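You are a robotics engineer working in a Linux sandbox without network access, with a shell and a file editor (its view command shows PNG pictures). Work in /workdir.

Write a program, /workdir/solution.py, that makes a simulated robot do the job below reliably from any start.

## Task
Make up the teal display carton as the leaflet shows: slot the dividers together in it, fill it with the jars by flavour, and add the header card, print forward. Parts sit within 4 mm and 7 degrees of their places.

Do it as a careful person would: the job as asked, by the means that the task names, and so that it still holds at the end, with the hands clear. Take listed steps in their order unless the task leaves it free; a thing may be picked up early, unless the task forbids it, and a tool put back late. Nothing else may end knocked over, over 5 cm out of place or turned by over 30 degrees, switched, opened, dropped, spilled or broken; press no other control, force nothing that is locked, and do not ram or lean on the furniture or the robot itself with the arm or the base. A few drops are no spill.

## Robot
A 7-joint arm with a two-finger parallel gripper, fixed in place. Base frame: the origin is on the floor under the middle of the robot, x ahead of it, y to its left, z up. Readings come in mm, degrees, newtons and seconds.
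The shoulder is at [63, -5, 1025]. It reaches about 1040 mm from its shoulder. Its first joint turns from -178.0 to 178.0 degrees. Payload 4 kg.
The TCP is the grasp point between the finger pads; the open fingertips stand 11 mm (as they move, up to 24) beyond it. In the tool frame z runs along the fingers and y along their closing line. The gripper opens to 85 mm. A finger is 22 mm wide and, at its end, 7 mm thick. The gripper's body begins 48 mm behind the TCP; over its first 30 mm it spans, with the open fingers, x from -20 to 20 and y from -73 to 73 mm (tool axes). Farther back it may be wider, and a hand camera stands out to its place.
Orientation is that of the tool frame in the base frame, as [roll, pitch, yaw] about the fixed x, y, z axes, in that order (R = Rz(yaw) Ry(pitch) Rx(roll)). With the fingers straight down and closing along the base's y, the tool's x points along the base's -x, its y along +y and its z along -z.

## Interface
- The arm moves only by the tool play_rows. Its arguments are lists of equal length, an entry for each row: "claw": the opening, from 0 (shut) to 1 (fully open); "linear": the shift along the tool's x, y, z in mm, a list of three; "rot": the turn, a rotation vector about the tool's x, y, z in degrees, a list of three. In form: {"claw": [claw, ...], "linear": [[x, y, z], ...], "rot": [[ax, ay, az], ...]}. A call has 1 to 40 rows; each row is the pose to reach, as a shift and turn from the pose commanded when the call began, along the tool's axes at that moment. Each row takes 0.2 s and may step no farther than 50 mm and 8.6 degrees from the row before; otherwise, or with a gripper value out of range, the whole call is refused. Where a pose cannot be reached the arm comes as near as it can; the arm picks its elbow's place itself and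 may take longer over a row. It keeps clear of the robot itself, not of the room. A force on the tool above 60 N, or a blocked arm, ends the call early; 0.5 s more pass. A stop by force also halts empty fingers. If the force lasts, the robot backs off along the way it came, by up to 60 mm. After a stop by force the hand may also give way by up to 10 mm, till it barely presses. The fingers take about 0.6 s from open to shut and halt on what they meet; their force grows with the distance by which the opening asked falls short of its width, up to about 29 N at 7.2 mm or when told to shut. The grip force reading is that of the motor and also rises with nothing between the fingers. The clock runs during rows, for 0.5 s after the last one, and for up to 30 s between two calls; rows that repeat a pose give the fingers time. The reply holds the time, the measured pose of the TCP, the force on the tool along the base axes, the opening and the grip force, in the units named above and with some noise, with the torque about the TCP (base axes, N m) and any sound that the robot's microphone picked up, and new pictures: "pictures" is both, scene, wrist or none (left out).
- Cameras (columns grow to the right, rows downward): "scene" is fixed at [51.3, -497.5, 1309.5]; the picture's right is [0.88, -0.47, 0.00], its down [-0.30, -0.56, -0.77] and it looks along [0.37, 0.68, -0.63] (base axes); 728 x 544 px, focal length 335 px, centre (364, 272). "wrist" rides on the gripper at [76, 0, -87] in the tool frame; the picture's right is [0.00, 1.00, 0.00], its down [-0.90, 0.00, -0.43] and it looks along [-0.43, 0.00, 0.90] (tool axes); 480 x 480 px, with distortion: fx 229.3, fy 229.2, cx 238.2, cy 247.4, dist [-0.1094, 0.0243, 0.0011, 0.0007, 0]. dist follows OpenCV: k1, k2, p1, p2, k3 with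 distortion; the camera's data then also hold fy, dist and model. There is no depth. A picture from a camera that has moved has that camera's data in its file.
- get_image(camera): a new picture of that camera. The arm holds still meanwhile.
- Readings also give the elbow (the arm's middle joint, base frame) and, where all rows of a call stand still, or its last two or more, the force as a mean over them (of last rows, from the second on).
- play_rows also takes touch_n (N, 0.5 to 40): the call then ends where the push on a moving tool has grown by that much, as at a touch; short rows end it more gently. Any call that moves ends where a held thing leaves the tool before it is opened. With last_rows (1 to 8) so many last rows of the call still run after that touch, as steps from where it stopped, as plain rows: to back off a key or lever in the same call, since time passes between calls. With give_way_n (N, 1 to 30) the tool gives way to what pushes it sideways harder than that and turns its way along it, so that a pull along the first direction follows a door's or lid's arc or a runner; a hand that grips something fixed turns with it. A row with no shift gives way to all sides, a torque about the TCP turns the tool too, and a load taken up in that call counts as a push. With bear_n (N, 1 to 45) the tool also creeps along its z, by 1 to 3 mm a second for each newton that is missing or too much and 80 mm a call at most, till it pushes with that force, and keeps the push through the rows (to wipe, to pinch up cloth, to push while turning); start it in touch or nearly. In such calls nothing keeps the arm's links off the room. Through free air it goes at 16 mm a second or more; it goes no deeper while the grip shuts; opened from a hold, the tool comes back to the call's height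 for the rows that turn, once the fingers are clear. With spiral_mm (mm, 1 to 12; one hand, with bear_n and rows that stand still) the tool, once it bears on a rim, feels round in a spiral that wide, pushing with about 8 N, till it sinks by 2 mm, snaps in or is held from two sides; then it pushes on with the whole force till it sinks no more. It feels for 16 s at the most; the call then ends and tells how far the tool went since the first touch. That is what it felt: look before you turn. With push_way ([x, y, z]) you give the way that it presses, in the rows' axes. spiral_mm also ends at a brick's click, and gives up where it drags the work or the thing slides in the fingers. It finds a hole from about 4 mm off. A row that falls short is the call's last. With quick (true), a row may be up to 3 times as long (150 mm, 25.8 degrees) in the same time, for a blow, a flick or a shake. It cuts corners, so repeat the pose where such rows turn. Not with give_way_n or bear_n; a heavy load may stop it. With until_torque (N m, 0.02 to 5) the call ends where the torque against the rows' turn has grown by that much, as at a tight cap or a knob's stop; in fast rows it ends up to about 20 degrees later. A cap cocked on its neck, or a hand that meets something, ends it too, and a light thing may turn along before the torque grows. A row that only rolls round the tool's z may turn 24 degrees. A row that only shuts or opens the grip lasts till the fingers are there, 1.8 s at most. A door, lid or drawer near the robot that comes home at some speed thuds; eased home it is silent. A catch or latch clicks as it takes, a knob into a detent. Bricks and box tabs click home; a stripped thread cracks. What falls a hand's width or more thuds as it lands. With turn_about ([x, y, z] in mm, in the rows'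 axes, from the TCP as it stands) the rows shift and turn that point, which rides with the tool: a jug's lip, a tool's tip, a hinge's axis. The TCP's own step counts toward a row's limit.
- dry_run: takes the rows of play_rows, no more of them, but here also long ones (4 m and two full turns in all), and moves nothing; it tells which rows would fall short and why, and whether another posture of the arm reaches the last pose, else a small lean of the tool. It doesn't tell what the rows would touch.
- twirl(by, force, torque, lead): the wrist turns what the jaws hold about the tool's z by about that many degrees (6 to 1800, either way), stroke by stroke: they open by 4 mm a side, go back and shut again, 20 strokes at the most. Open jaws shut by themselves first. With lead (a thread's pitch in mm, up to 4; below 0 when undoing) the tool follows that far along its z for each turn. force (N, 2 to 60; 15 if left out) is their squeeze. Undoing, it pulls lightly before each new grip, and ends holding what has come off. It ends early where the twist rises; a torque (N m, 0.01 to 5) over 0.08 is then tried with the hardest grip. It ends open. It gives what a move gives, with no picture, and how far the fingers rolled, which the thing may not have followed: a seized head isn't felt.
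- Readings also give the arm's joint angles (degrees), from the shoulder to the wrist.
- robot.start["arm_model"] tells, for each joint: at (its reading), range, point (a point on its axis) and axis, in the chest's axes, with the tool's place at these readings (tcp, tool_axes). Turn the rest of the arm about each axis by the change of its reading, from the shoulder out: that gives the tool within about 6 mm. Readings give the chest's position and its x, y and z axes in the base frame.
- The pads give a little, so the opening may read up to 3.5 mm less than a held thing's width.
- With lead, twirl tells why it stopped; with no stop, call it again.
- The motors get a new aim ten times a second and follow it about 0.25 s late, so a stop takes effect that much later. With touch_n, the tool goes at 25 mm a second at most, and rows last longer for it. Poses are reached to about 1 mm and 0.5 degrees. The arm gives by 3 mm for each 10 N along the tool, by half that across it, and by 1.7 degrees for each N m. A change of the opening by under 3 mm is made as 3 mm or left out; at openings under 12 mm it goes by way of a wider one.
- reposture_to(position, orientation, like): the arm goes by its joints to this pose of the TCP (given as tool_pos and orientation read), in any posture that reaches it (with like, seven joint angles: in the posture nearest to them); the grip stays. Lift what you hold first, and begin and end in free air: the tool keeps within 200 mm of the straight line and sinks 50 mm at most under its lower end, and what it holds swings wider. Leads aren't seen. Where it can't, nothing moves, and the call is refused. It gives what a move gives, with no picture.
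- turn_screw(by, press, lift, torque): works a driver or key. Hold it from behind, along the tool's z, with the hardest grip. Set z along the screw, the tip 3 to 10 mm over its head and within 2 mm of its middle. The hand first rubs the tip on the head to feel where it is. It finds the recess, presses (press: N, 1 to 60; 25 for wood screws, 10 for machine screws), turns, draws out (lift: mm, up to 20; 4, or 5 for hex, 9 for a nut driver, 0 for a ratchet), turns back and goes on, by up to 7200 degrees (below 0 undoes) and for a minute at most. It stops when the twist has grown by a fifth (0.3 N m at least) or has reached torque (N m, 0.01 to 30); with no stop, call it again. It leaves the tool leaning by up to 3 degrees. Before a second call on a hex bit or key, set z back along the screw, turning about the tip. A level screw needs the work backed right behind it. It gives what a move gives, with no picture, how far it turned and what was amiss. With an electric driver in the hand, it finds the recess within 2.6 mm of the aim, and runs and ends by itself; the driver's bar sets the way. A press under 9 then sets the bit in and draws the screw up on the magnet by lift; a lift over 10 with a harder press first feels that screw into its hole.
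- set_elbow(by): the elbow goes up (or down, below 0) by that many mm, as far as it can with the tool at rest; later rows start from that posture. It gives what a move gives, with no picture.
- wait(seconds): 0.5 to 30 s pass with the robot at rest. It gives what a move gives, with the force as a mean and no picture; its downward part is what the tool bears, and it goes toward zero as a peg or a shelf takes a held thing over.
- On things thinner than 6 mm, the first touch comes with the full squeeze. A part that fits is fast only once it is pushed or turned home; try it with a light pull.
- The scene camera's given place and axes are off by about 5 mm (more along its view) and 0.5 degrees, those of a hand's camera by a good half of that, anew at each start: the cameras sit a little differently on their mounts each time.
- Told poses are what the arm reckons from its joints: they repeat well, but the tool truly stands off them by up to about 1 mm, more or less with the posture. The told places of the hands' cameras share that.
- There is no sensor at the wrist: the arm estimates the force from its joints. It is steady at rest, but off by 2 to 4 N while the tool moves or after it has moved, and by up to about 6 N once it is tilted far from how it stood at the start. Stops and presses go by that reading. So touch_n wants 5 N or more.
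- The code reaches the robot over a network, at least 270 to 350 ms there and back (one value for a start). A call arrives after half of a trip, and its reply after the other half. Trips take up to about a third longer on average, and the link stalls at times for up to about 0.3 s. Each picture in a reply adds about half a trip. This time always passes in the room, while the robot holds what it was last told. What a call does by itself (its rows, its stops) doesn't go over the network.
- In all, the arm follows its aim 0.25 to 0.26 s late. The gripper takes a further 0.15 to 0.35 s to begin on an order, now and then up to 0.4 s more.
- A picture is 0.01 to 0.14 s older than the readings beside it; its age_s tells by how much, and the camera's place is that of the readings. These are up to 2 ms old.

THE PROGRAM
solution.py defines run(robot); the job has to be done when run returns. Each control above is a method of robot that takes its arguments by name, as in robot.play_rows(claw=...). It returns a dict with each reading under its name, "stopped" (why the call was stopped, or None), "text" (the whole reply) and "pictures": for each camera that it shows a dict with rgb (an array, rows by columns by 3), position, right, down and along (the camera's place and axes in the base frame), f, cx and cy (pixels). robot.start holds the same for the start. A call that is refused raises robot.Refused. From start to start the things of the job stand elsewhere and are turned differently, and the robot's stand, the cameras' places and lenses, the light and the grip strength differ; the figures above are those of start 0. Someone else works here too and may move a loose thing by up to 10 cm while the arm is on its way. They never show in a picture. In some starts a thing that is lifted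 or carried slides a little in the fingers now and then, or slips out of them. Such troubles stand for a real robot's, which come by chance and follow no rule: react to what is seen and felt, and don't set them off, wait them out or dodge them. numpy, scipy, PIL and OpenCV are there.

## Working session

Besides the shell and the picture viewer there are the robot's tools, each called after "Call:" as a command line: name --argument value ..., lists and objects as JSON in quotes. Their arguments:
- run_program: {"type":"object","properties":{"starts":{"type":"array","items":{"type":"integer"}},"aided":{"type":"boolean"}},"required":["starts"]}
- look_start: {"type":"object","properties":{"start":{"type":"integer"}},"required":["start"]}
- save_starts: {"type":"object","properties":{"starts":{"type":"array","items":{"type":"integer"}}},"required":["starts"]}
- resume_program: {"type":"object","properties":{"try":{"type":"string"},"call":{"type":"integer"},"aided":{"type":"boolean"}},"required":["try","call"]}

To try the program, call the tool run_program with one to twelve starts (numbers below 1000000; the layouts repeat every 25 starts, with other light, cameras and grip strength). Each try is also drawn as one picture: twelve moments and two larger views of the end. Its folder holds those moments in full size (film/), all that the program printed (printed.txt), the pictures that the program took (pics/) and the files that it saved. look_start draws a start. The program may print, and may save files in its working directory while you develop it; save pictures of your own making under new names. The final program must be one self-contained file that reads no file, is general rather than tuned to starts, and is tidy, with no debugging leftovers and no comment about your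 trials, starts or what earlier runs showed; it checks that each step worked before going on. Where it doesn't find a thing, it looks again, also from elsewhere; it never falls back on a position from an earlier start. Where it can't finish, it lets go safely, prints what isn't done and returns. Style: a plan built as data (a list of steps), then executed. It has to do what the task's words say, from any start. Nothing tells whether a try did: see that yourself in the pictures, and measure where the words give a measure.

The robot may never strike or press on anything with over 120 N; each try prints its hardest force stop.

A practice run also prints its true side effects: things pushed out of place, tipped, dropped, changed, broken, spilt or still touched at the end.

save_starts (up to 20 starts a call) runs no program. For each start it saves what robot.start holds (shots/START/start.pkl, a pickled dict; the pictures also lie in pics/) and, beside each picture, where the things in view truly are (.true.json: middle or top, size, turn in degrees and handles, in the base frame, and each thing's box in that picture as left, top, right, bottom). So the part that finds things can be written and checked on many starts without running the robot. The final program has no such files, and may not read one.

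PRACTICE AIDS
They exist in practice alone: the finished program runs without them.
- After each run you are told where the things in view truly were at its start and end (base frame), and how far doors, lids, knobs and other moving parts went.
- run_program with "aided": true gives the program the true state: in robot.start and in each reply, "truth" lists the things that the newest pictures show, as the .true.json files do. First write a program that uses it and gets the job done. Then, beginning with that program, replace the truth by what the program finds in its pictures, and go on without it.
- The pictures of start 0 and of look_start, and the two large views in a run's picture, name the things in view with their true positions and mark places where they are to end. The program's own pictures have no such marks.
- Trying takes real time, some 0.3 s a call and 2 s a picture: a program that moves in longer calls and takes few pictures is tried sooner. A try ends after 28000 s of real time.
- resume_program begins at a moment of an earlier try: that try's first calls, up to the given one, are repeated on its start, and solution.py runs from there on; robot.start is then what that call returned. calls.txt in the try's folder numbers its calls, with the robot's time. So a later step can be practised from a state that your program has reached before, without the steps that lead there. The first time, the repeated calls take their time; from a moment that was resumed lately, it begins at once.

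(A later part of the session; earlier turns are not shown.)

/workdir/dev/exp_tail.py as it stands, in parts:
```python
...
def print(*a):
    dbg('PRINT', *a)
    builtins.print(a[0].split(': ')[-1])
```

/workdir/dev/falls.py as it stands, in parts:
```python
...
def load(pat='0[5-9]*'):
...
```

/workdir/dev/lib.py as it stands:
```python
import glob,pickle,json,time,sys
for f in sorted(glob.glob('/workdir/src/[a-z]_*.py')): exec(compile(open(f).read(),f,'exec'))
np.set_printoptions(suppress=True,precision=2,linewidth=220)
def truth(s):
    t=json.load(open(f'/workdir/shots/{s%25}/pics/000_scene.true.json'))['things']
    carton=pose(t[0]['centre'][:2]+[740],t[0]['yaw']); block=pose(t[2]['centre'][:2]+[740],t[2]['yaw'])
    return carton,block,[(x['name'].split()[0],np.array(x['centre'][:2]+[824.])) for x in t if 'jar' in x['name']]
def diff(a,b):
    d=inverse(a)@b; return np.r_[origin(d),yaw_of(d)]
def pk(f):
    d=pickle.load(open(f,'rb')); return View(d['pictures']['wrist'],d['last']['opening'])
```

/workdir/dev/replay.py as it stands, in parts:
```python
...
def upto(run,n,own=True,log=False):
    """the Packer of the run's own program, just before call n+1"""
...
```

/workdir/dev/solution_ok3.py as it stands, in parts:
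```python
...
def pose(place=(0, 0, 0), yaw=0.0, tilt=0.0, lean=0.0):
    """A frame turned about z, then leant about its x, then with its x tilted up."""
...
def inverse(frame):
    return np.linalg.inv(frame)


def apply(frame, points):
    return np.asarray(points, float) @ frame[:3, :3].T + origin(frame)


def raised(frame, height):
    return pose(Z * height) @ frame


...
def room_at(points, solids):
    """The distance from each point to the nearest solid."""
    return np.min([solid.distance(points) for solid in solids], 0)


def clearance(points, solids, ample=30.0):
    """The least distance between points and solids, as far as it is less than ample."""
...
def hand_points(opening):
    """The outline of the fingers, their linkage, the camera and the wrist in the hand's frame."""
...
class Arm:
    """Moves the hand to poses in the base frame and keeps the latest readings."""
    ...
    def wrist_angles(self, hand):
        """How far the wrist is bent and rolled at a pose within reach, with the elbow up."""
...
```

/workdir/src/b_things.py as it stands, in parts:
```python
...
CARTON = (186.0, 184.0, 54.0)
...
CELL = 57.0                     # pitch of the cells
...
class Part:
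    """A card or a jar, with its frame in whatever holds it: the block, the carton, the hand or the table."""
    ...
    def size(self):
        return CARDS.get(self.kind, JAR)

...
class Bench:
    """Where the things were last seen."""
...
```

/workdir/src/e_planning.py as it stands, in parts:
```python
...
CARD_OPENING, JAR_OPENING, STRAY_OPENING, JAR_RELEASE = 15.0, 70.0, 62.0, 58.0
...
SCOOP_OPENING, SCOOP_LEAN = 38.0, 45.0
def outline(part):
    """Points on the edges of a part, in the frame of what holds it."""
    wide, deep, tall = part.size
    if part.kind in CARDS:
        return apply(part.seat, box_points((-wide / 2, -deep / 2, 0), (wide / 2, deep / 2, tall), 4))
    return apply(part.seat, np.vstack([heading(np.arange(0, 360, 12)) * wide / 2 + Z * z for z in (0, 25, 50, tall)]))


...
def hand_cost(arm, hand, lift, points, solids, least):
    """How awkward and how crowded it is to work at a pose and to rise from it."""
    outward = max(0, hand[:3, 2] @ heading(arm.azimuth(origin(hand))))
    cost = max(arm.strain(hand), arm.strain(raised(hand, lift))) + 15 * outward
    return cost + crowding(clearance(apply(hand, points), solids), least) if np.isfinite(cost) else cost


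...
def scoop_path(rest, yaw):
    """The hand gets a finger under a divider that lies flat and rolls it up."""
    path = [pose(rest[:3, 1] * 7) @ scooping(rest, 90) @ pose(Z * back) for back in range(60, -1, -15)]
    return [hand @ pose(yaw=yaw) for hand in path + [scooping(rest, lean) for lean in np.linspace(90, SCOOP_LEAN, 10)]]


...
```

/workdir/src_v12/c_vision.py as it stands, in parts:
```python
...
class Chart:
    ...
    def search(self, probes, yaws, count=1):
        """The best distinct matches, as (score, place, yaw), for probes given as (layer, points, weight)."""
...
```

```bash
cd /workdir && grep -n -A22 "^def search_card" src/c_vision.py; python3 - <<'E'
import glob,re
for f in sorted(glob.glob('runs/0[456]*/log.txt')):
    C=[l for l in open(f) if l.startswith('  #') and ' q [' in l]
    Q=[[int(float(v)) for v in re.search(r' q \[(.*?)\]',c).group(1).split()] for c in C]
    for i in range(1,len(C)):
        if Q[i][5]<0<=Q[i-1][5]:
            j=i
            while j<len(C) and Q[j][5]<0: j+=1
            print(f[5:17],C[i].split()[0],Q[i-1],Q[i],'for',j-i,'until',C[j].split()[1] if j<len(C) else 'END', Q[j-1])
E
```

```text
408:def search_card(views, kind, planes, shifts, span, depth, solids):
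409-    """The frame of a card that stands in one of some planes, with two places, a span apart, each raised by up to depth."""
410-    def fit(plane, *start):
411-        def place(v):
412-            along, left, right, lean, across, yaw = v + (*start, 0, 0)
413-            frame = pose((along, across, (left + right) / 2), yaw, np.degrees((right - left) / span))
414-            return [plane @ leaning(frame, lean)] * len(views)
415-
416-        guess = place(np.zeros(6))[0]
417-        sights = [(view, in_sight(view, guess, card_edges(kind, apply(inverse(guess), view.eye)), solids, 2.0)) for view in views]
418-        values, agreed, expected = fit_edges(sights, place, np.array([4, 6, 6, 2, 1, 1.0]), (7, 4, 2))
419-        return Fit((agreed / np.maximum(expected, 16)).mean() - np.abs(start).sum() / 1000, place(values)[0])
420-
421-    heights, leans = np.linspace(0, depth, 1 + round(depth / 14)), (-2.5, 2.5) if kind == "header" else (0,)
422-    return max(itertools.starmap(fit, itertools.product(planes, shifts, heights, heights, leans)))
423-
424-
425-class Lid:
426-    """A round top found in views.  Glare may bleach it, so its hue is also taken from its side, which the table warms."""
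427-
428-    def __init__(self, views, place, score):
429-        samples = []
430-        for view in views:
043_start704 #87 [-26, 51, -14, 70, -47, 52, 99] [3, 39, -33, 93, -104, -61, 69] for 2 until repos [0, 32, -38, 83, -113, -69, 86]
045_start704 #89 [-27, 51, -15, 71, -46, 51, 99] [2, 40, -36, 93, -102, -63, 68] for 2 until repos [0, 32, -41, 83, -112, -71, 84]
052_start724 #59 [-46, 52, -20, 75, -24, 61, 109] [11, 52, -21, 75, -126, -74, 53] for 2 until repos [11, 41, -24, 57, -130, -96, 73]
052_start726 #43 [-47, 52, -20, 75, -24, 61, 109] [11, 52, -18, 74, -128, -74, 54] for 2 until repos [11, 41, -21, 56, -131, -96, 74]
052_start727 #58 [-46, 52, -9, 72, -32, 65, 113] [5, 54, -20, 72, -126, -75, 55] for 2 until repos [5, 43, -23, 53, -129, -97, 75]
054_start724 #183 [32, 55, 22, 58, 16, 86, -118] [-42, 48, 15, 72, 131, -77, -60] for 2 until repos [-42, 40, 18, 56, 132, -95, -75]
055_start713 #34 [47, 34, 27, 107, 35, 14, -71] [-20, 53, 0, 74, 126, -65, -61] for 2 until repos [-18, 41, 3, 60, 130, -82, -82]
055_start713 #58 [57, 63, 34, 60, 20, 66, -101] [37, 48, 61, 124, 63, -65, -55] for 2 until repos [53, 24, 78, 110, 100, -54, -90]
055_start713 #122 [50, 62, 33, 61, 21, 65, -102] [32, 50, 65, 125, 63, -68, -56] for 2 until repos [48, 27, 84, 110, 99, -59, -90]
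055_start713 #127 [-52, 48, -37, 91, -22, 40, 93] [-13, 37, -43, 121, -77, -47, 56] for 2 until repos [-28, 18, -58, 104, -118, -50, 100]
055_start722 #36 [46, 28, 46, 128, 55, 6, -96] [-14, 45, 47, 96, 110, -80, -46] for 2 until repos [-12, 32, 52, 81, 120, -93, -67]
055_start723 #35 [56, 31, 34, 115, 38, 10, -76] [-6, 51, 26, 84, 109, -77, -48] for 2 until repos [-5, 38, 30, 70, 116, -91, -70]
055_start723 #87 [51, 33, 36, 113, 21, 10, -59] [-25, 51, 2, 81, 124, -64, -56] for 2 until repos [-24, 38, 4, 67, 129, -82, -78]
055_start723 #93 [-50, 38, -44, 118, -50, 7, 100] [12, 54, -46, 84, -103, -86, 48] for 2 until repos [12, 42, -50, 69, -110, -98, 68]
055_start725 #36 [34, 28, 42, 125, 51, 7, -91] [-25, 44, 41, 93, 112, -77, -50] for 2 until repos [-23, 33, 46, 78, 121, -92, -70]
055_start725 #94 [31, 33, 29, 110, 35, 13, -72] [-32, 52, 14, 78, 116, -71, -55] for 2 until repos [-31, 39, 18, 64, 122, -87, -76]
055_start725 #100 [-67, 38, -46, 119, -52, 6, 102] [-3, 54, -47, 84, -103, -86, 48] for 2 until repos [-3, 42, -51, 69, -110, -99, 68]
055_start725 #125 [34, 58, 18, 64, 35, 68, -111] [24, 58, 77, 128, 63, -80, -61] for 2 until repos [39, 39, 100, 112, 92, -76, -87]
055_start725 #130 [-65, 47, -39, 94, -20, 38, 94] [-27, 37, -49, 124, -76, -51, 53] for 2 until repos [-43, 16, -63, 108, -119, -49, 99]
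055_start725 #139 [-53, 43, -21, 89, -30, 49, 102] [-5, 34, -27, 109, -106, -49, 61] for 2 until repos [-11, 20, -35, 94, -128, -64, 92]
055_start725 #158 [29, 32, 29, 112, 35, 10, -68] [-35, 54, 8, 73, 122, -72, -57] for 2 until repos [-35, 42, 10, 59, 126, -88, -78]
055_start725 #164 [-66, 38, -42, 116, -46, 12, 99] [-5, 53, -48, 88, -101, -84, 48] for 2 until repos [-6, 41, -53, 73, -110, -96, 69]
055_start725 #174 [-32, 10, -5, 124, -53, 22, 76] [38, 50, 23, 85, -143, -56, 63] for 2 until repos [37, 36, 22, 71, -145, -77, 81]
055_start725 #197 [-41, 10, -25, 132, -99, 4, 110] [38, 72, 46, 46, -174, -84, 75] for 2 until repos [29, 61, 26, 24, -151, -108, 84]
055_start725 #230 [-65, 59, -34, 80, -28, 56, 113] [-49, 48, -70, 129, -66, -57, 68] for 2 until repos [-68, 31, -94, 112, -106, -55, 106]
055_start725 #241 [-65, 54, -26, 79, -29, 62, 116] [-37, 43, -66, 123, -86, -66, 58] for 2 until repos [-52, 28, -85, 106, -112, -71, 89]
055_start726 #36 [42, 32, 31, 112, 36, 12, -74] [-20, 52, 21, 81, 111, -74, -51] for 2 until repos [-18, 38, 24, 68, 118, -89, -73]
055_start726 #42 [-58, 37, -42, 118, -62, 8, 111] [0, 57, -52, 83, -99, -90, 48] for 2 until repos [1, 44, -55, 68, -106, -101, 68]
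055_start726 #68 [54, 61, 42, 68, 13, 61, -99] [26, 44, 58, 130, 63, -63, -49] for 2 until repos [45, 16, 74, 114, 106, -46, -91]
055_start726 #73 [-60, 48, -39, 93, -20, 39, 93] [-20, 37, -47, 124, -76, -50, 53] for 2 until repos [-36, 17, -62, 107, -118, -49, 99]
055_start726 #83 [-45, 42, -16, 87, -35, 51, 105] [-3, 36, -32, 108, -104, -52, 61] for 2 until repos [-10, 22, -40, 92, -125, -66, 91]
055_start726 #102 [40, 31, 31, 114, 37, 9, -70] [-22, 53, 17, 76, 116, -75, -53] for 2 until repos [-21, 41, 20, 62, 121, -91, -74]
055_start726 #108 [-56, 37, -36, 116, -57, 14, 109] [-2, 56, -54, 87, -97, -88, 48] for 2 until repos [-2, 44, -60, 72, -105, -100, 68]
055_start726 #142 [-34, 10, -23, 131, -99, 5, 111] [42, 73, 45, 44, -174, -85, 75] for 2 until repos [33, 62, 26, 21, -151, -109, 85]
055_start726 #175 [-62, 61, -38, 79, -23, 55, 110] [-41, 43, -64, 129, -65, -51, 65] for 2 until repos [-62, 24, -87, 111, -112, -46, 110]
055_start726 #245 [41, 33, 32, 112, 32, 12, -70] [-25, 51, 13, 80, 116, -70, -54] for 2 until repos [-24, 38, 17, 66, 122, -86, -76]
055_start726 #251 [-57, 38, -44, 119, -62, 7, 111] [3, 57, -52, 84, -99, -90, 47] for 2 until repos [3, 45, -57, 69, -106, -102, 67]
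055_start726 #277 [-48, 42, -45, 126, 175, 20, -137] [-50, 62, -41, 68, 166, -59, -81] for 2 until repos [-44, 48, -30, 53, 154, -81, -90]
055_start726 #281 [-61, 50, -46, 95, -12, 37, 87] [-12, 33, -39, 125, -76, -45, 51] for 2 until repos [-26, 12, -51, 108, -124, -45, 103]
055_start726 #290 [-46, 43, -22, 88, -30, 49, 102] [2, 34, -29, 110, -105, -50, 60] for 2 until repos [-5, 20, -39, 94, -126, -64, 90]
055_start726 #309 [39, 31, 31, 113, 34, 9, -68] [-27, 53, 10, 75, 120, -72, -56] for 2 until repos [-26, 41, 13, 61, 124, -89, -76]
055_start726 #315 [-55, 37, -38, 117, -57, 13, 109] [1, 56, -53, 88, -98, -88, 47] for 2 until repos [0, 43, -59, 74, -106, -99, 67]
055_start726 #325 [-27, 10, -9, 124, -51, 21, 74] [46, 50, 24, 85, -144, -56, 63] for 2 until repos [46, 36, 24, 72, -145, -76, 82]
055_start726 #348 [-35, 9, -28, 132, -106, 4, 118] [46, 72, 46, 46, -174, -84, 75] for 2 until repos [37, 61, 26, 24, -152, -108, 84]
055_start726 #381 [-59, 60, -38, 80, -23, 54, 111] [-39, 44, -66, 130, -66, -52, 65] for 2 until repos [-61, 26, -90, 112, -111, -48, 108]
055_start726 #392 [-53, 57, -30, 74, -25, 63, 111] [-23, 41, -59, 118, -87, -59, 62] for 2 until repos [-36, 26, -75, 102, -114, -66, 93]
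055_start726 #410 [52, 60, 39, 68, 16, 61, -100] [61, 49, 65, 128, 40, -25, -82] for 1 until play_ [61, 49, 65, 128, 40, -25, -82]
055_start726 #418 [-48, 35, -25, 113, -61, 25, 116] [-2, 56, -58, 94, -94, -88, 47] for 2 until repos [-4, 42, -65, 79, -104, -99, 68]
055_start726 #442 [43, 56, 19, 71, 36, 63, -112] [30, 62, 80, 127, 64, -87, -60] for 2 until repos [42, 43, 102, 112, 90, -85, -84]
055_start726 #447 [-53, 46, -32, 92, -27, 44, 101] [-25, 39, -56, 126, -73, -53, 56] for 2 until repos [-45, 20, -75, 109, -114, -51, 99]
055_start726 #456 [-50, 46, -32, 85, -20, 50, 96] [14, 30, -10, 113, -109, -38, 64] for 2 until repos [6, 16, -20, 97, -134, -56, 98]
055_start726 #480 [-49, 64, -31, 64, -25, 69, 112] [-56, 42, -56, 122, -60, -11, 101] for 1 until play_ [-56, 42, -56, 122, -60, -11, 101]
055_start727 #35 [39, 29, 38, 121, 43, 9, -82] [-23, 43, 26, 88, 119, -70, -56] for 2 until repos [-22, 33, 30, 72, 127, -87, -76]
055_start729 #36 [43, 16, 38, 131, 62, 19, -103] [-17, 45, 52, 101, 109, -82, -42] for 2 until repos [-13, 31, 58, 86, 120, -95, -63]
055_start729 #92 [39, 30, 28, 115, 51, 13, -88] [-18, 45, 18, 81, 124, -67, -63] for 2 until repos [-16, 36, 22, 66, 130, -85, -81]
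055_start730 #33 [87, 28, 42, 125, 51, 7, -91] [29, 45, 42, 92, 112, -78, -50] for 2 until repos [30, 33, 46, 77, 121, -92, -70]
055_start730 #90 [99, 26, 46, 129, 65, 6, -106] [-7, 40, -25, 96, 150, -48, -74] for 2 until repos [-6, 28, -24, 81, 152, -71, -88]
055_start730 #154 [102, 35, 42, 111, 25, 30, -92] [42, 31, 41, 119, 103, -56, -51] for 2 until repos [52, 14, 49, 103, 129, -66, -86]
059_start745 #55 [36, 34, 20, 106, 44, 16, -78] [-18, 54, 12, 72, 118, -71, -59] for 2 until repos [-17, 43, 16, 58, 122, -87, -80]
059_start745 #81 [-46, 42, -46, 128, 175, 22, -137] [-53, 65, -51, 71, 176, -56, -87] for 2 until repos [-42, 46, -28, 56, 152, -81, -88]
060_start756 #347 [-27, 20, -12, 133, 54, 15, 106] [13, 40, 41, 138, 60, -21, 97] for 2 until play_ [13, 40, 41, 138, 60, -21, 97]
060_start759 #34 [49, 26, 29, 124, 69, 13, -108] [5, 48, 51, 92, 107, -84, -49] for 2 until repos [6, 36, 55, 77, 116, -96, -68]
060_start759 #52 [60, 53, 30, 82, 27, 59, -113] [45, 12, 67, 128, 111, -37, -85] for 2 until repos [62, -6, 70, 116, 157, -36, -133]
060_start759 #95 [59, 36, 34, 106, 30, 33, -94] [3, 32, 33, 114, 105, -52, -57] for 2 until repos [10, 16, 39, 98, 129, -65, -89]
060_start759 #113 [55, 43, 34, 90, 20, 45, -91] [-16, 28, -1, 116, 108, -27, -69] for 2 until repos [-5, 13, 12, 100, 139, -49, -108]
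060_start759 #118 [-45, 49, -33, 85, -21, 53, 104] [-39, 13, -65, 134, -87, -27, 74] for 2 until repos [-78, 18, -112, 122, -120, -42, 111]
060_start759 #137 [45, 8, 21, 126, 51, 23, -78] [-37, 51, -12, 82, 138, -64, -57] for 2 until repos [-36, 37, -12, 68, 140, -84, -76]
060_start759 #161 [62, 52, 33, 86, 28, 55, -113] [42, 15, 68, 126, 110, -44, -81] for 2 until repos [61, -3, 75, 115, 148, -40, -121]
060_start759 #180 [50, 28, 24, 117, 54, 23, -103] [7, 43, 49, 101, 106, -75, -51] for 2 until repos [12, 30, 57, 86, 118, -87, -73]
060_start759 #205 [48, 28, 23, 118, 58, 23, -106] [7, 44, 50, 100, 106, -76, -51] for 2 until repos [11, 30, 56, 85, 118, -88, -73]
060_start759 #229 [61, 52, 32, 85, 27, 56, -112] [42, 15, 69, 126, 110, -43, -81] for 2 until repos [65, -4, 77, 115, 150, -39, -124]
060_start759 #253 [47, 8, 23, 126, 52, 23, -79] [-35, 50, -8, 83, 135, -66, -54] for 2 until repos [-35, 36, -8, 69, 138, -85, -74]
060_start760 #241 [-105, -32, -126, 120, 23, 39, -103] [-162, -38, -130, 110, 106, -61, -60] for 2 until repos [-154, -24, -120, 92, 127, -76, -89]
060_start760 #259 [-42, 36, -39, 106, -27, 34, 93] [33, 55, -37, 77, -111, -94, 42] for 2 until repos [34, 44, -40, 64, -113, -106, 60]
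060_start760 #267 [43, 51, 22, 76, 20, 85, -132] [-51, 43, -56, 106, 176, -31, -107] for 2 until repos [-46, 24, -44, 92, 156, -56, -101]
060_start760 #279 [-42, 37, -39, 106, -27, 34, 93] [33, 55, -36, 76, -111, -94, 42] for 2 until repos [34, 44, -40, 63, -113, -106, 60]
060_start760 #329 [-126, -42, -154, 99, 29, 66, -129] [-175, -57, -126, 82, 102, -102, -38] for 2 until repos [-175, -45, -122, 70, 105, -113, -56]
060_start760 #339 [49, 40, 14, 100, 34, 70, -138] [-44, 56, -46, 82, 167, -57, -78] for 2 until repos [-39, 40, -37, 70, 155, -78, -83]
060_start760 #349 [-125, -43, -151, 98, 27, 65, -127] [-175, -57, -126, 82, 102, -102, -38] for 2 until repos [-175, -45, -122, 70, 105, -113, -56]
060_start760 #371 [-46, 48, -40, 96, -27, 46, 108] [34, 65, -42, 54, -108, -108, 44] for 2 until repos [42, 54, -24, 37, -118, -115, 66]
060_start760 #379 [47, 45, 18, 89, 27, 76, -134] [-51, 53, -51, 95, 167, -44, -83] for 2 until repos [-48, 34, -44, 83, 154, -66, -87]
062_start773 #42 [45, 32, 24, 111, 46, 14, -82] [-7, 54, 29, 79, 107, -79, -51] for 2 until repos [-6, 41, 33, 66, 113, -92, -73]
062_start773 #65 [58, 60, 33, 66, 22, 64, -104] [38, 50, 66, 128, 63, -69, -54] for 2 until repos [57, 26, 86, 113, 100, -58, -88]
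062_start773 #90 [42, 31, 23, 112, 50, 12, -82] [-9, 55, 27, 74, 110, -81, -52] for 2 until repos [-8, 43, 30, 60, 114, -95, -74]
062_start773 #161 [61, 61, 39, 68, 16, 60, -100] [70, 48, 63, 128, 36, -23, -78] for 1 until play_ [70, 48, 63, 128, 36, -23, -78]
062_start774 #42 [45, 30, 33, 117, 45, 10, -83] [-19, 44, 13, 83, 126, -65, -64] for 2 until repos [-17, 34, 18, 68, 132, -83, -82]
062_start774 #66 [51, 56, 29, 73, 27, 62, -109] [30, 35, 57, 122, 85, -47, -70] for 2 until repos [47, 18, 75, 106, 125, -51, -110]
062_start774 #91 [42, 29, 32, 119, 53, 7, -87] [-12, 55, 37, 82, 104, -86, -45] for 2 until repos [-12, 41, 41, 68, 111, -99, -67]
062_start774 #115 [51, 39, 33, 99, 26, 34, -88] [-26, 33, -5, 106, 122, -35, -73] for 2 until repos [-20, 19, 3, 91, 140, -57, -100]
062_start774 #139 [51, 45, 35, 88, 18, 45, -90] [-29, 30, -14, 113, 118, -22, -77] for 2 until repos [-16, 14, 2, 98, 142, -48, -111]
062_start774 #164 [42, 28, 35, 121, 48, 2, -76] [-17, 56, 30, 75, 110, -86, -48] for 2 until repos [-18, 43, 32, 60, 115, -100, -69]
062_start775 #41 [28, 33, 22, 108, 46, 16, -82] [-23, 54, 24, 76, 109, -77, -54] for 2 until repos [-22, 42, 28, 62, 115, -91, -76]
062_start775 #65 [42, 62, 32, 61, 21, 66, -102] [22, 48, 62, 126, 63, -65, -55] for 2 until repos [39, 24, 79, 111, 101, -54, -90]
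062_start775 #90 [27, 32, 22, 110, 48, 12, -80] [-25, 56, 21, 71, 113, -78, -56] for 2 until repos [-25, 45, 24, 56, 117, -93, -77]
062_start775 #140 [50, 56, 41, 82, 20, 45, -97] [-6, 34, 23, 106, 104, -40, -74] for 2 until repos [2, 22, 34, 90, 130, -56, -105]
062_start775 #164 [42, 60, 30, 64, 24, 64, -104] [57, 53, 69, 125, 49, -27, -94] for 1 until play_ [57, 53, 69, 125, 49, -27, -94]
062_start784 #41 [43, 30, 27, 115, 50, 13, -87] [-8, 54, 36, 84, 103, -83, -46] for 2 until repos [-7, 40, 41, 71, 110, -96, -68]
062_start784 #65 [55, 58, 32, 70, 23, 62, -107] [29, 34, 51, 120, 86, -43, -71] for 2 until repos [44, 17, 66, 104, 127, -48, -113]
062_start784 #90 [45, 30, 32, 117, 48, 8, -81] [-12, 54, 32, 79, 107, -83, -48] for 2 until repos [-11, 41, 35, 65, 113, -97, -69]
062_start784 #162 [56, 58, 35, 73, 21, 60, -104] [70, 52, 70, 132, 43, -29, -88] for 1 until play_ [70, 52, 70, 132, 43, -29, -88]
063_start773 #42 [49, 30, 24, 114, 53, 14, -89] [0, 54, 37, 83, 102, -84, -47] for 2 until repos [1, 40, 41, 70, 110, -96, -69]
063_start774 #41 [50, 29, 33, 119, 50, 10, -88] [-6, 44, 27, 86, 119, -70, -58] for 2 until repos [-5, 34, 30, 70, 126, -87, -78]
063_start774 #65 [58, 56, 31, 76, 25, 60, -109] [35, 35, 59, 124, 84, -48, -68] for 2 until repos [55, 17, 78, 108, 125, -50, -110]
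063_start774 #112 [58, 40, 37, 100, 23, 33, -86] [-25, 32, -11, 108, 125, -32, -74] for 2 until repos [-19, 18, -2, 92, 141, -56, -101]
063_start774 #134 [56, 44, 34, 90, 20, 45, -91] [-14, 28, 0, 115, 108, -28, -69] for 2 until repos [-3, 13, 14, 100, 138, -49, -108]
063_start774 #159 [49, 28, 37, 123, 49, 0, -77] [-11, 56, 32, 77, 109, -87, -46] for 2 until repos [-12, 43, 34, 63, 114, -100, -67]
063_start775 #41 [27, 33, 22, 109, 47, 15, -82] [-24, 54, 25, 77, 109, -77, -53] for 2 until repos [-24, 42, 28, 63, 115, -91, -75]
063_start775 #65 [42, 61, 32, 64, 22, 65, -104] [23, 51, 66, 127, 63, -70, -55] for 2 until repos [41, 27, 87, 112, 98, -60, -88]
063_start775 #89 [29, 32, 25, 112, 46, 11, -78] [-26, 55, 23, 74, 112, -79, -54] for 2 until repos [-26, 43, 26, 59, 117, -93, -75]
063_start775 #157 [46, 61, 40, 66, 15, 61, -99] [54, 48, 62, 127, 36, -22, -78] for 1 until play_ [54, 48, 62, 127, 36, -22, -78]
063_start784 #40 [43, 26, 20, 122, 72, 17, -110] [-42, 45, -33, 89, 160, -47, -84] for 2 until repos [-37, 32, -24, 74, 154, -72, -92]
064_start774 #41 [43, 30, 30, 116, 46, 11, -83] [-22, 44, 6, 81, 131, -62, -67] for 2 until repos [-20, 35, 11, 66, 136, -82, -84]
064_start774 #64 [52, 57, 31, 72, 24, 62, -108] [28, 34, 54, 121, 86, -45, -71] for 2 until repos [44, 18, 70, 105, 126, -50, -112]
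064_start774 #88 [36, 30, 24, 115, 55, 11, -87] [-14, 55, 31, 77, 107, -83, -50] for 2 until repos [-14, 42, 34, 63, 113, -96, -71]
064_start774 #156 [55, 61, 40, 68, 15, 61, -99] [64, 49, 65, 128, 40, -25, -83] for 1 until play_ [64, 49, 65, 128, 40, -25, -83]
064_start775 #41 [29, 33, 23, 108, 46, 15, -82] [-23, 54, 24, 76, 109, -77, -54] for 2 until repos [-23, 42, 27, 62, 116, -91, -76]
064_start775 #65 [42, 62, 31, 61, 22, 66, -103] [23, 50, 65, 126, 63, -68, -56] for 2 until repos [40, 27, 84, 111, 99, -59, -90]
064_start775 #89 [38, 65, 27, 51, 24, 74, -104] [59, 54, 66, 120, 55, -18, -105] for 1 until play_ [59, 54, 66, 120, 55, -18, -105]
064_start775 #139 [43, 55, 27, 75, 33, 51, -103] [5, 39, 36, 101, 100, -48, -75] for 2 until repos [11, 27, 45, 86, 122, -61, -103]
064_start775 #153 [-17, 58, 21, 47, -18, 77, -57] [-67, 55, -56, 118, -41, -22, -4] for 4 until play_ [-54, 45, -42, 107, -54, -8, -2]
064_start777 #42 [39, 30, 26, 114, 50, 14, -86] [-13, 53, 33, 82, 105, -81, -48] for 2 until repos [-12, 40, 37, 69, 112, -94, -70]
065_start774 #41 [52, 30, 34, 118, 46, 10, -85] [-10, 44, 18, 84, 124, -67, -62] for 2 until repos [-9, 34, 22, 69, 130, -85, -80]
065_start774 #64 [54, 58, 32, 71, 24, 62, -107] [29, 34, 51, 120, 85, -43, -70] for 2 until repos [45, 17, 68, 104, 126, -49, -112]
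065_start774 #69 [-41, 45, -30, 93, -31, 41, 102] [-12, 41, -56, 123, -76, -57, 56] for 2 until repos [-29, 23, -74, 107, -111, -57, 94]
065_start774 #93 [48, 29, 32, 118, 46, 8, -80] [-8, 54, 33, 81, 106, -84, -47] for 2 until repos [-8, 41, 37, 67, 113, -97, -68]
065_start775 #41 [37, 30, 28, 115, 51, 13, -88] [-22, 45, 14, 81, 126, -65, -65] for 2 until repos [-21, 35, 16, 65, 133, -83, -83]
065_start778 #43 [-45, 69, -34, 53, -12, 91, 121] [-77, 40, -66, 136, -60, -3, 117] for 1 until play_ [-77, 40, -66, 136, -60, -3, 117]
065_start778 #59 [55, 18, 31, 130, 54, 21, -101] [-1, 38, 44, 102, 120, -76, -43] for 2 until repos [3, 26, 50, 86, 130, -92, -63]
065_start778 #100 [22, 30, 29, 115, 46, 9, -79] [-34, 54, 28, 77, 109, -81, -50] for 2 until repos [-34, 42, 31, 63, 115, -95, -72]
065_start779 #41 [35, 32, 26, 111, 45, 14, -81] [-18, 53, 28, 80, 107, -78, -51] for 2 until repos [-17, 40, 31, 66, 114, -92, -73]
065_start779 #64 [41, 57, 19, 68, 35, 67, -112] [31, 62, 81, 130, 62, -86, -61] for 2 until repos [45, 42, 105, 115, 91, -82, -86]
065_start779 #76 [5, 39, 23, 90, -33, 37, -53] [-59, 51, -50, 119, -30, -21, -20] for 4 until play_ [-47, 43, -38, 108, -40, -8, -19]
065_start780 #36 [95, 25, 29, 125, 72, 13, -111] [-2, 46, -39, 91, 165, -46, -88] for 2 until repos [4, 31, -28, 76, 156, -71, -92]
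065_start780 #57 [114, 56, 44, 83, 15, 56, -104] [37, 7, 3, 127, 123, -24, -97] for 2 until repos [40, -1, 5, 116, 147, -38, -125]
066_start781 #34 [54, 28, 44, 125, 46, 6, -86] [-8, 43, 38, 93, 114, -75, -51] for 2 until repos [-7, 32, 41, 78, 124, -90, -72]
066_start782 #66 [58, 30, 35, 118, 45, 10, -84] [-5, 43, 18, 85, 124, -66, -61] for 2 until repos [-3, 33, 22, 69, 131, -85, -80]
066_start782 #70 [-26, 73, -32, 35, -14, 92, 109] [4, 61, -46, 115, -49, -69, -46] for 6 until repos [-5, 34, -58, 96, -89, -54, -2]
066_start782 #87 [69, 58, 41, 76, 16, 59, -103] [32, 29, 44, 124, 86, -37, -67] for 2 until repos [50, 11, 58, 107, 135, -43, -118]
066_start782 #113 [59, 13, 32, 120, 41, 23, -73] [-35, 51, -18, 84, 139, -58, -61] for 2 until repos [-34, 37, -18, 70, 142, -78, -80]
066_start782 #125 [13, 58, 27, 50, -23, 76, -67] [-51, 60, -60, 110, -54, -23, 12] for 31 until END [-12, 59, -69, 20, -120, -112, 172]
066_start783 #33 [93, 28, -2, 115, 76, 26, -109] [34, 47, -24, 81, 155, -52, -82] for 2 until repos [37, 36, -22, 66, 155, -74, -95]
066_start783 #39 [16, 39, -50, 122, -55, 4, 106] [82, 55, -52, 88, -100, -89, 44] for 30 until END [45, 62, -87, 20, -103, -115, 166]
066_start785 #36 [42, 33, 29, 110, 34, 13, -71] [-21, 52, 13, 78, 116, -70, -55] for 2 until repos [-19, 40, 17, 64, 122, -86, -76]
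066_start785 #42 [-47, 38, -39, 115, -55, 10, 103] [11, 56, -46, 79, -102, -86, 52] for 64 until repos [-52, 44, -74, 64, -137, -98, 134]
066_start785 #129 [32, 33, 21, 107, 45, 16, -80] [-20, 54, 20, 76, 112, -74, -55] for 2 until repos [-20, 42, 23, 61, 118, -89, -77]
066_start785 #146 [11, 36, 23, 112, 114, 11, -55] [20, 56, 71, 83, 127, -78, -120] for 22 until END [6, 53, 80, 47, 125, -108, -175]
066_start786 #94 [29, 31, 23, 110, 49, 15, -85] [-21, 54, 29, 79, 107, -80, -51] for 2 until repos [-21, 41, 32, 65, 114, -93, -73]
066_start786 #100 [-62, 38, -44, 117, -49, 7, 99] [2, 54, -43, 82, -105, -84, 50] for 2 until repos [2, 42, -47, 66, -112, -97, 70]
```

```bash
cd /workdir/dev && cat > s2.py <<'E'
from replay import *
import time,pickle,os
def state(run,n):
    f=f'/tmp/st_{run}_{n}.pkl'
    if not os.path.exists(f):
        p=upto(run,n); b=p.bench; T=lambda L:[(c.kind,c.seat) for c in L]
        pickle.dump(dict(carton=b.carton,block=b.block,stock=T(b.stock),jars=T(b.jars),spots=b.spots,contents=T(b.contents),held=T([p.held]) if p.held else [],arm={k:getattr(p.arm,k) for k in('shoulder','upper','fore','neck','aim','hand')}),open(f,'wb'))
    d=pickle.load(open(f,'rb')); P=lambda k:[Part(*c) for c in d[k]]
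    arm=Arm.__new__(Arm); arm.__dict__.update(d['arm'])
    return arm,Bench(d['carton'],d['block'],P('stock'),P('jars'),[],d['spots'],P('contents')),(P('held') or [None])[0]
if __name__=='__main__':
    arm,bench,held=state('066_start781',41)
    solids, points = bench.solids(), hand_points(SCOOP_OPENING)
    half = np.arange(15, held.size[0] / 2 - 6)
    under = np.array([[[(s * x, y, -1) for x in half] for s in (-1, 1)] for y in (-8, 15, 38)])
    for yaw, x, y in itertools.product(range(0, 360, 15), CELL * np.array([0, -0.5, 0.5, -1, 1]), range(5, 100, 10)):
        rest = bench.carton @ pose(yaw=yaw) @ pose((x, -y, CARTON[2]))
        hand = rest @ pose(2 * Z, lean=-90) @ inverse(held.seat)
        if room_at(apply(rest, under), solids).min(-1).max() < 0:
            print(yaw,x,y,round(clearance(apply(raised(hand, 8), outline(held)), solids),1),[np.round(max(hand_cost(arm, stage, 40, points, solids, 3) for stage in (*path[4:6], path[-1]))) for path in (scoop_path(rest, 0), scoop_path(rest, 180))],
              np.round(arm.wrist_angles(hand)), round(clearance(apply(raised(hand,10),hand_points(JAR_RELEASE)),solids)))
E
timeout 570 python3 s2.py
```

```text
back brown divider: the brown card has slipped out of the fingers
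back brown divider: there is no room to turn the brown card up
45 0.0 85 8.5 [np.float64(4.0), np.float64(1.0)] [nan nan] -2
45 0.0 95 8.5 [np.float64(4.0), np.float64(1.0)] [nan nan] -2
135 0.0 75 8.5 [np.float64(7.0), np.float64(5.0)] [ 47. 175.] -4
135 0.0 85 8.5 [np.float64(7.0), np.float64(5.0)] [ 47. 174.] -4
135 0.0 95 8.5 [np.float64(7.0), np.float64(5.0)] [ 47. 173.] -4
150 0.0 85 8.5 [np.float64(12.0), np.float64(11.0)] [ 37. 175.] -3
210 0.0 85 8.5 [np.float64(inf), np.float64(inf)] [12. 48.] -6
225 0.0 75 8.5 [np.float64(inf), np.float64(inf)] [20. 19.] -6
225 0.0 85 8.5 [np.float64(inf), np.float64(inf)] [19. 16.] -6
225 0.0 95 8.5 [np.float64(inf), np.float64(inf)] [19. 13.] -6
315 0.0 85 8.5 [np.float64(0.0), np.float64(4.0)] [79. 50.] -4
315 0.0 95 8.5 [np.float64(0.0), np.float64(4.0)] [81. 50.] -4/workdir/src/d_arm.py:88: RuntimeWarning: invalid value encountered in sqrt
  elbow = out * along + unit(Z - out * out[2]) * np.sqrt(self.upper ** 2 - along ** 2)
```

```bash
cd /workdir && wc -l src/* && cat src/d_arm.py
```

```text
   122 src/a_geometry.py
   156 src/b_things.py
   665 src/c_vision.py
   189 src/d_arm.py
   299 src/e_planning.py
   303 src/f_looking.py
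   583 src/g_packing.py
   105 src/z_debug.py
  2422 total
# ---------------------------------------------------------------------- arm

# The hand's frame is the tool's turned over: x to the camera's side, z to the wrist.
TURN_OVER = np.diag([1.0, -1.0, -1.0, 1.0])
FULL_OPEN = 85.0
FOLDED = 255.0      # the elbow lets the wrist come no nearer to the shoulder


class Setback(Exception):
    """A step did not work; it may be tried again after a fresh look at the bench."""


class Jam(Setback):
    """A part did not go in; it may be tried again at once."""


def fingertip(opening):
    """How far the fingertips stand beyond the TCP."""
    return np.sqrt(57.15 ** 2 - (opening / 2 - 5) ** 2) - 32.7


def strokes(corners, spacing):
    """Points along the lines from corner to corner."""
    corners = np.asarray(corners, float)
    return np.vstack([np.linspace(a, b, 2 + int(np.linalg.norm(b - a) / spacing)) for a, b in zip(corners, corners[1:])])


def box_points(low, high, spacing):
    corners = list(itertools.product(*zip(low, high)))
    return np.vstack([strokes(pair, spacing) for pair in itertools.combinations(corners, 2)
                      if np.count_nonzero(np.subtract(*pair)) == 1])


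@cache
def hand_points(opening):
    """The outline of the fingers, their linkage, the camera and the wrist in the hand's frame."""
    half, tip = opening / 2, fingertip(opening)
    swing = np.radians(33.6) - np.arcsin((half - 5) / 57.15)
    knuckle = (13.5, 38.6 + 31.8 * np.cos(swing), 83.6 - 31.8 * np.sin(swing))
    finger = strokes([(0, half, -tip), (11, half, -tip), (11, half + 7.5, -tip), (0, half + 7.5, -tip),
                      (11, half + 7.5, -tip), (11, half + 8, 32 - tip), (13.5, half + 13, 37 - tip),
                      (13.5, half + 24.5, 45 - tip), knuckle, (13.5, knuckle[1], 100)], 3)
    parts = [finger * (sx, sy, 1) for sx in (-1, 1) for sy in (-1, 1)]
    parts += [box_points(low, high, 6) for low, high in (((58, -22, 78), (104, 22, 122)), ((30, -48, 130), (85, 48, 165)),
                                                         ((-65, -18, 72), (-35, 18, 130)), ((-20, -9, 48), (20, 9, 68)))]
    parts += [heading(np.arange(0, 360, 10)) * radius + Z * z
              for z, radius in ((68, 36), (85, 39), (105, 39), (135, 47), (170, 47), (220, 47), (265, 55), (310, 65))]
    return np.vstack(parts)


class Arm:
    """Moves the hand to poses in the base frame and keeps the latest readings."""

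    def __init__(self, robot):
        self.robot = robot
        model = robot.start["arm_model"]
        joints = np.array(model["point"] + [model["tcp"]], float)
        self.shoulder = np.array(robot.start["chest position"]) + (*joints[0, :2], joints[1, 2])
        self.upper, self.fore, self.neck = (np.linalg.norm(joints[k + 2] - joints[k]) for k in (1, 3, 5))
        self.correction = np.eye(4)
        self.take(robot.start)
        self.aim, self.claw = self.hand, min(self.opening, FULL_OPEN)
        self.mount = inverse(self.hand) @ self.look().told

    def take(self, reply):
        self.reply, self.opening, self.push = reply, reply["opening"], reply["wrist_force"][2]
        self.hand = pose(reply["tool_pos"])
        self.hand[:3, :3] = Rotation.from_euler("xyz", reply["orientation"], degrees=True).as_matrix()
        self.hand = self.hand @ TURN_OVER
        if "wrist" in reply.get("pictures", {}):
            self.view = View(reply["pictures"]["wrist"], self.opening, self.correction)

    def azimuth(self, place):
        return bearing(place - self.shoulder)

    def wrist(self, hand):
        """The wrist's middle, from the shoulder."""
        return apply(hand, Z * self.neck) - self.shoulder

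    def spare_reach(self, hand):
        return self.upper + self.fore - 11 - np.linalg.norm(self.wrist(hand))

    def wrist_angles(self, hand):
        """How far the wrist is bent and rolled at a pose within reach, with the elbow up."""
        wrist = self.wrist(hand)
        span, out = max(np.linalg.norm(wrist), FOLDED), unit(wrist)
        along = (span ** 2 + self.upper ** 2 - self.fore ** 2) / (2 * span)
        elbow = out * along + unit(Z - out * out[2]) * np.sqrt(self.upper ** 2 - along ** 2)
        forearm = unit(wrist - elbow) @ hand[:3, :3]
        return np.degrees(np.arccos(-forearm[2])), abs(bearing(forearm))

    def too_far(self, hand):
        return self.spare_reach(hand) < 0 or self.wrist_angles(hand)[0] > 114

    def strain(self, hand):
        """How awkward a pose is; infinite where it is out of reach."""
        if self.too_far(hand) or np.linalg.norm(self.wrist(hand)) < FOLDED:
            return np.inf
        spare, (bend, roll) = self.spare_reach(hand), self.wrist_angles(hand)
        if roll > 162:
            return np.inf
        return max(0, 30 - spare) / 10 + max(0, 30 - bend) / 4 + max(0, bend - 100) / 7 + (roll / 110) ** 4

    def within_reach(self, hand):
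        """The pose, drawn toward the robot as far as is needed to reach it."""
        while self.too_far(hand) and np.linalg.norm(self.wrist(hand)[:2]) > 300:
            hand = pose(-2 * unit(self.wrist(hand) * (1, 1, 0))) @ hand
        return hand

    def viewpoint(self, target, yaw, slant, distance):
        """The pose that shows a target clear of the fingers, along a line of sight that slants toward yaw."""
        sight = unit(self.mount[:3, :3] @ (0, -0.25, 1))
        hand = pose(yaw=yaw, tilt=slant - np.degrees(np.arcsin(sight[0])))
        return pose(target - apply(hand, origin(self.mount) + sight * distance)) @ hand

    def line(self, start, end, step=40.0, turn=7.5):
        """Poses from start to end, turning the way that keeps the last joint off its stop."""
        ends = []
        for hand in (start, end):
            yaw, tilt, lean = angles(hand)
            outward = self.azimuth(origin(hand))
            ends.append(np.array([*origin(hand), outward + wrap(yaw - outward), tilt, lean]))
        change = ends[1] - ends[0]
        count = int(np.ceil(max(np.linalg.norm(change[:3]) / step, np.linalg.norm(change[3:]) / turn) - 1e-6))
        return [pose(v[:3], *v[3:]) for v in np.linspace(*ends, count + 1)[1:]]

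    def play(self, poses, look=False, **options):
        """Goes through the poses, one a row.  Tells whether it got to the last."""
        poses = list(poses) or [self.aim]
        poses += poses[-1:] * (2 if look else 0)
        for first in range(0, len(poses), 40):
            rows = poses[first:first + 40]
            steps = [TURN_OVER @ inverse(self.aim) @ hand @ TURN_OVER for hand in rows]
            if look and first + 40 >= len(poses):
                options["pictures"] = "wrist"
            self.take(self.robot.play_rows(claw=[self.claw / FULL_OPEN] * len(rows),
                                           linear=[origin(step).tolist() for step in steps],
                                           rot=[turn_of(step).tolist() for step in steps], **options))
            miss = inverse(rows[-1]) @ self.hand
            dbg('      miss', origin(miss), turn_of(miss))  #dbg
            if self.reply["stopped"] or np.linalg.norm(origin(miss)) > 4 or np.linalg.norm(turn_of(miss)) > 2:
                self.aim = self.hand
                return False
            self.aim = rows[-1] @ twist(0.2 * origin(miss), 0.2 * turn_of(miss))
        return True

    def move(self, goal, step=40.0, turn=7.5, **options):
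        return self.play(self.line(self.aim, goal, step, turn), **options)

    def feel(self, goal, force=8.0, **options):
        """A slow move that ends at a touch."""
        return self.move(goal, step=4.0, turn=2.0, touch_n=force, **options)

    def lower(self, goal, step=4.0, force=8.0):
        """Goes over a goal and slowly down to it, ending at a touch."""
        over = raised(goal, origin(self.aim)[2] - origin(goal)[2])
        return self.play(self.line(self.aim, over, 4.0, 2.0) + [over] + self.line(over, goal, step), touch_n=force)

    def grip(self, opening, look=False):
        self.claw = opening
        self.play([self.aim] * 2, look)

    def look(self):
        self.view = View(self.robot.get_image(camera="wrist")["pictures"]["wrist"], self.opening, self.correction)
        return self.view

    def contorted(self):
        joints = self.reply["joint angles"]
        return abs(joints[2]) > 60 or joints[5] < 0

    def raise_elbow(self):
        """Brings the elbow back up where it has swung far to one side."""
        out, elbow = unit(self.wrist(self.hand)), np.array(self.reply["elbow"]) - self.shoulder
        swung, up = elbow - out * (elbow @ out), unit(Z - out * out[2])
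        if unit(swung) @ up < 0.8 and abs(self.reply["joint angles"][6]) < 110:
            self.take(self.robot.set_elbow(by=float(np.linalg.norm(swung) * up[2] - swung[2])))

    def face(self, azimuth):
        """Takes the ready posture: elbow up, hand high and the last joint in mid range."""
        ready = pose(self.shoulder + heading(azimuth) * 400 + Z * 65, azimuth)
        turned = Rotation.from_matrix((ready @ TURN_OVER)[:3, :3]).as_euler("xyz", degrees=True)
        try:
            self.take(self.robot.reposture_to(position=origin(ready).tolist(), orientation=turned.tolist(),
                                              like=[azimuth, 15, 0, 80, 0, 85, 0]))
            self.aim = ready if gap(ready, self.hand)[0] < 2 else self.hand
        except self.robot.Refused:
            self.move(ready)
```

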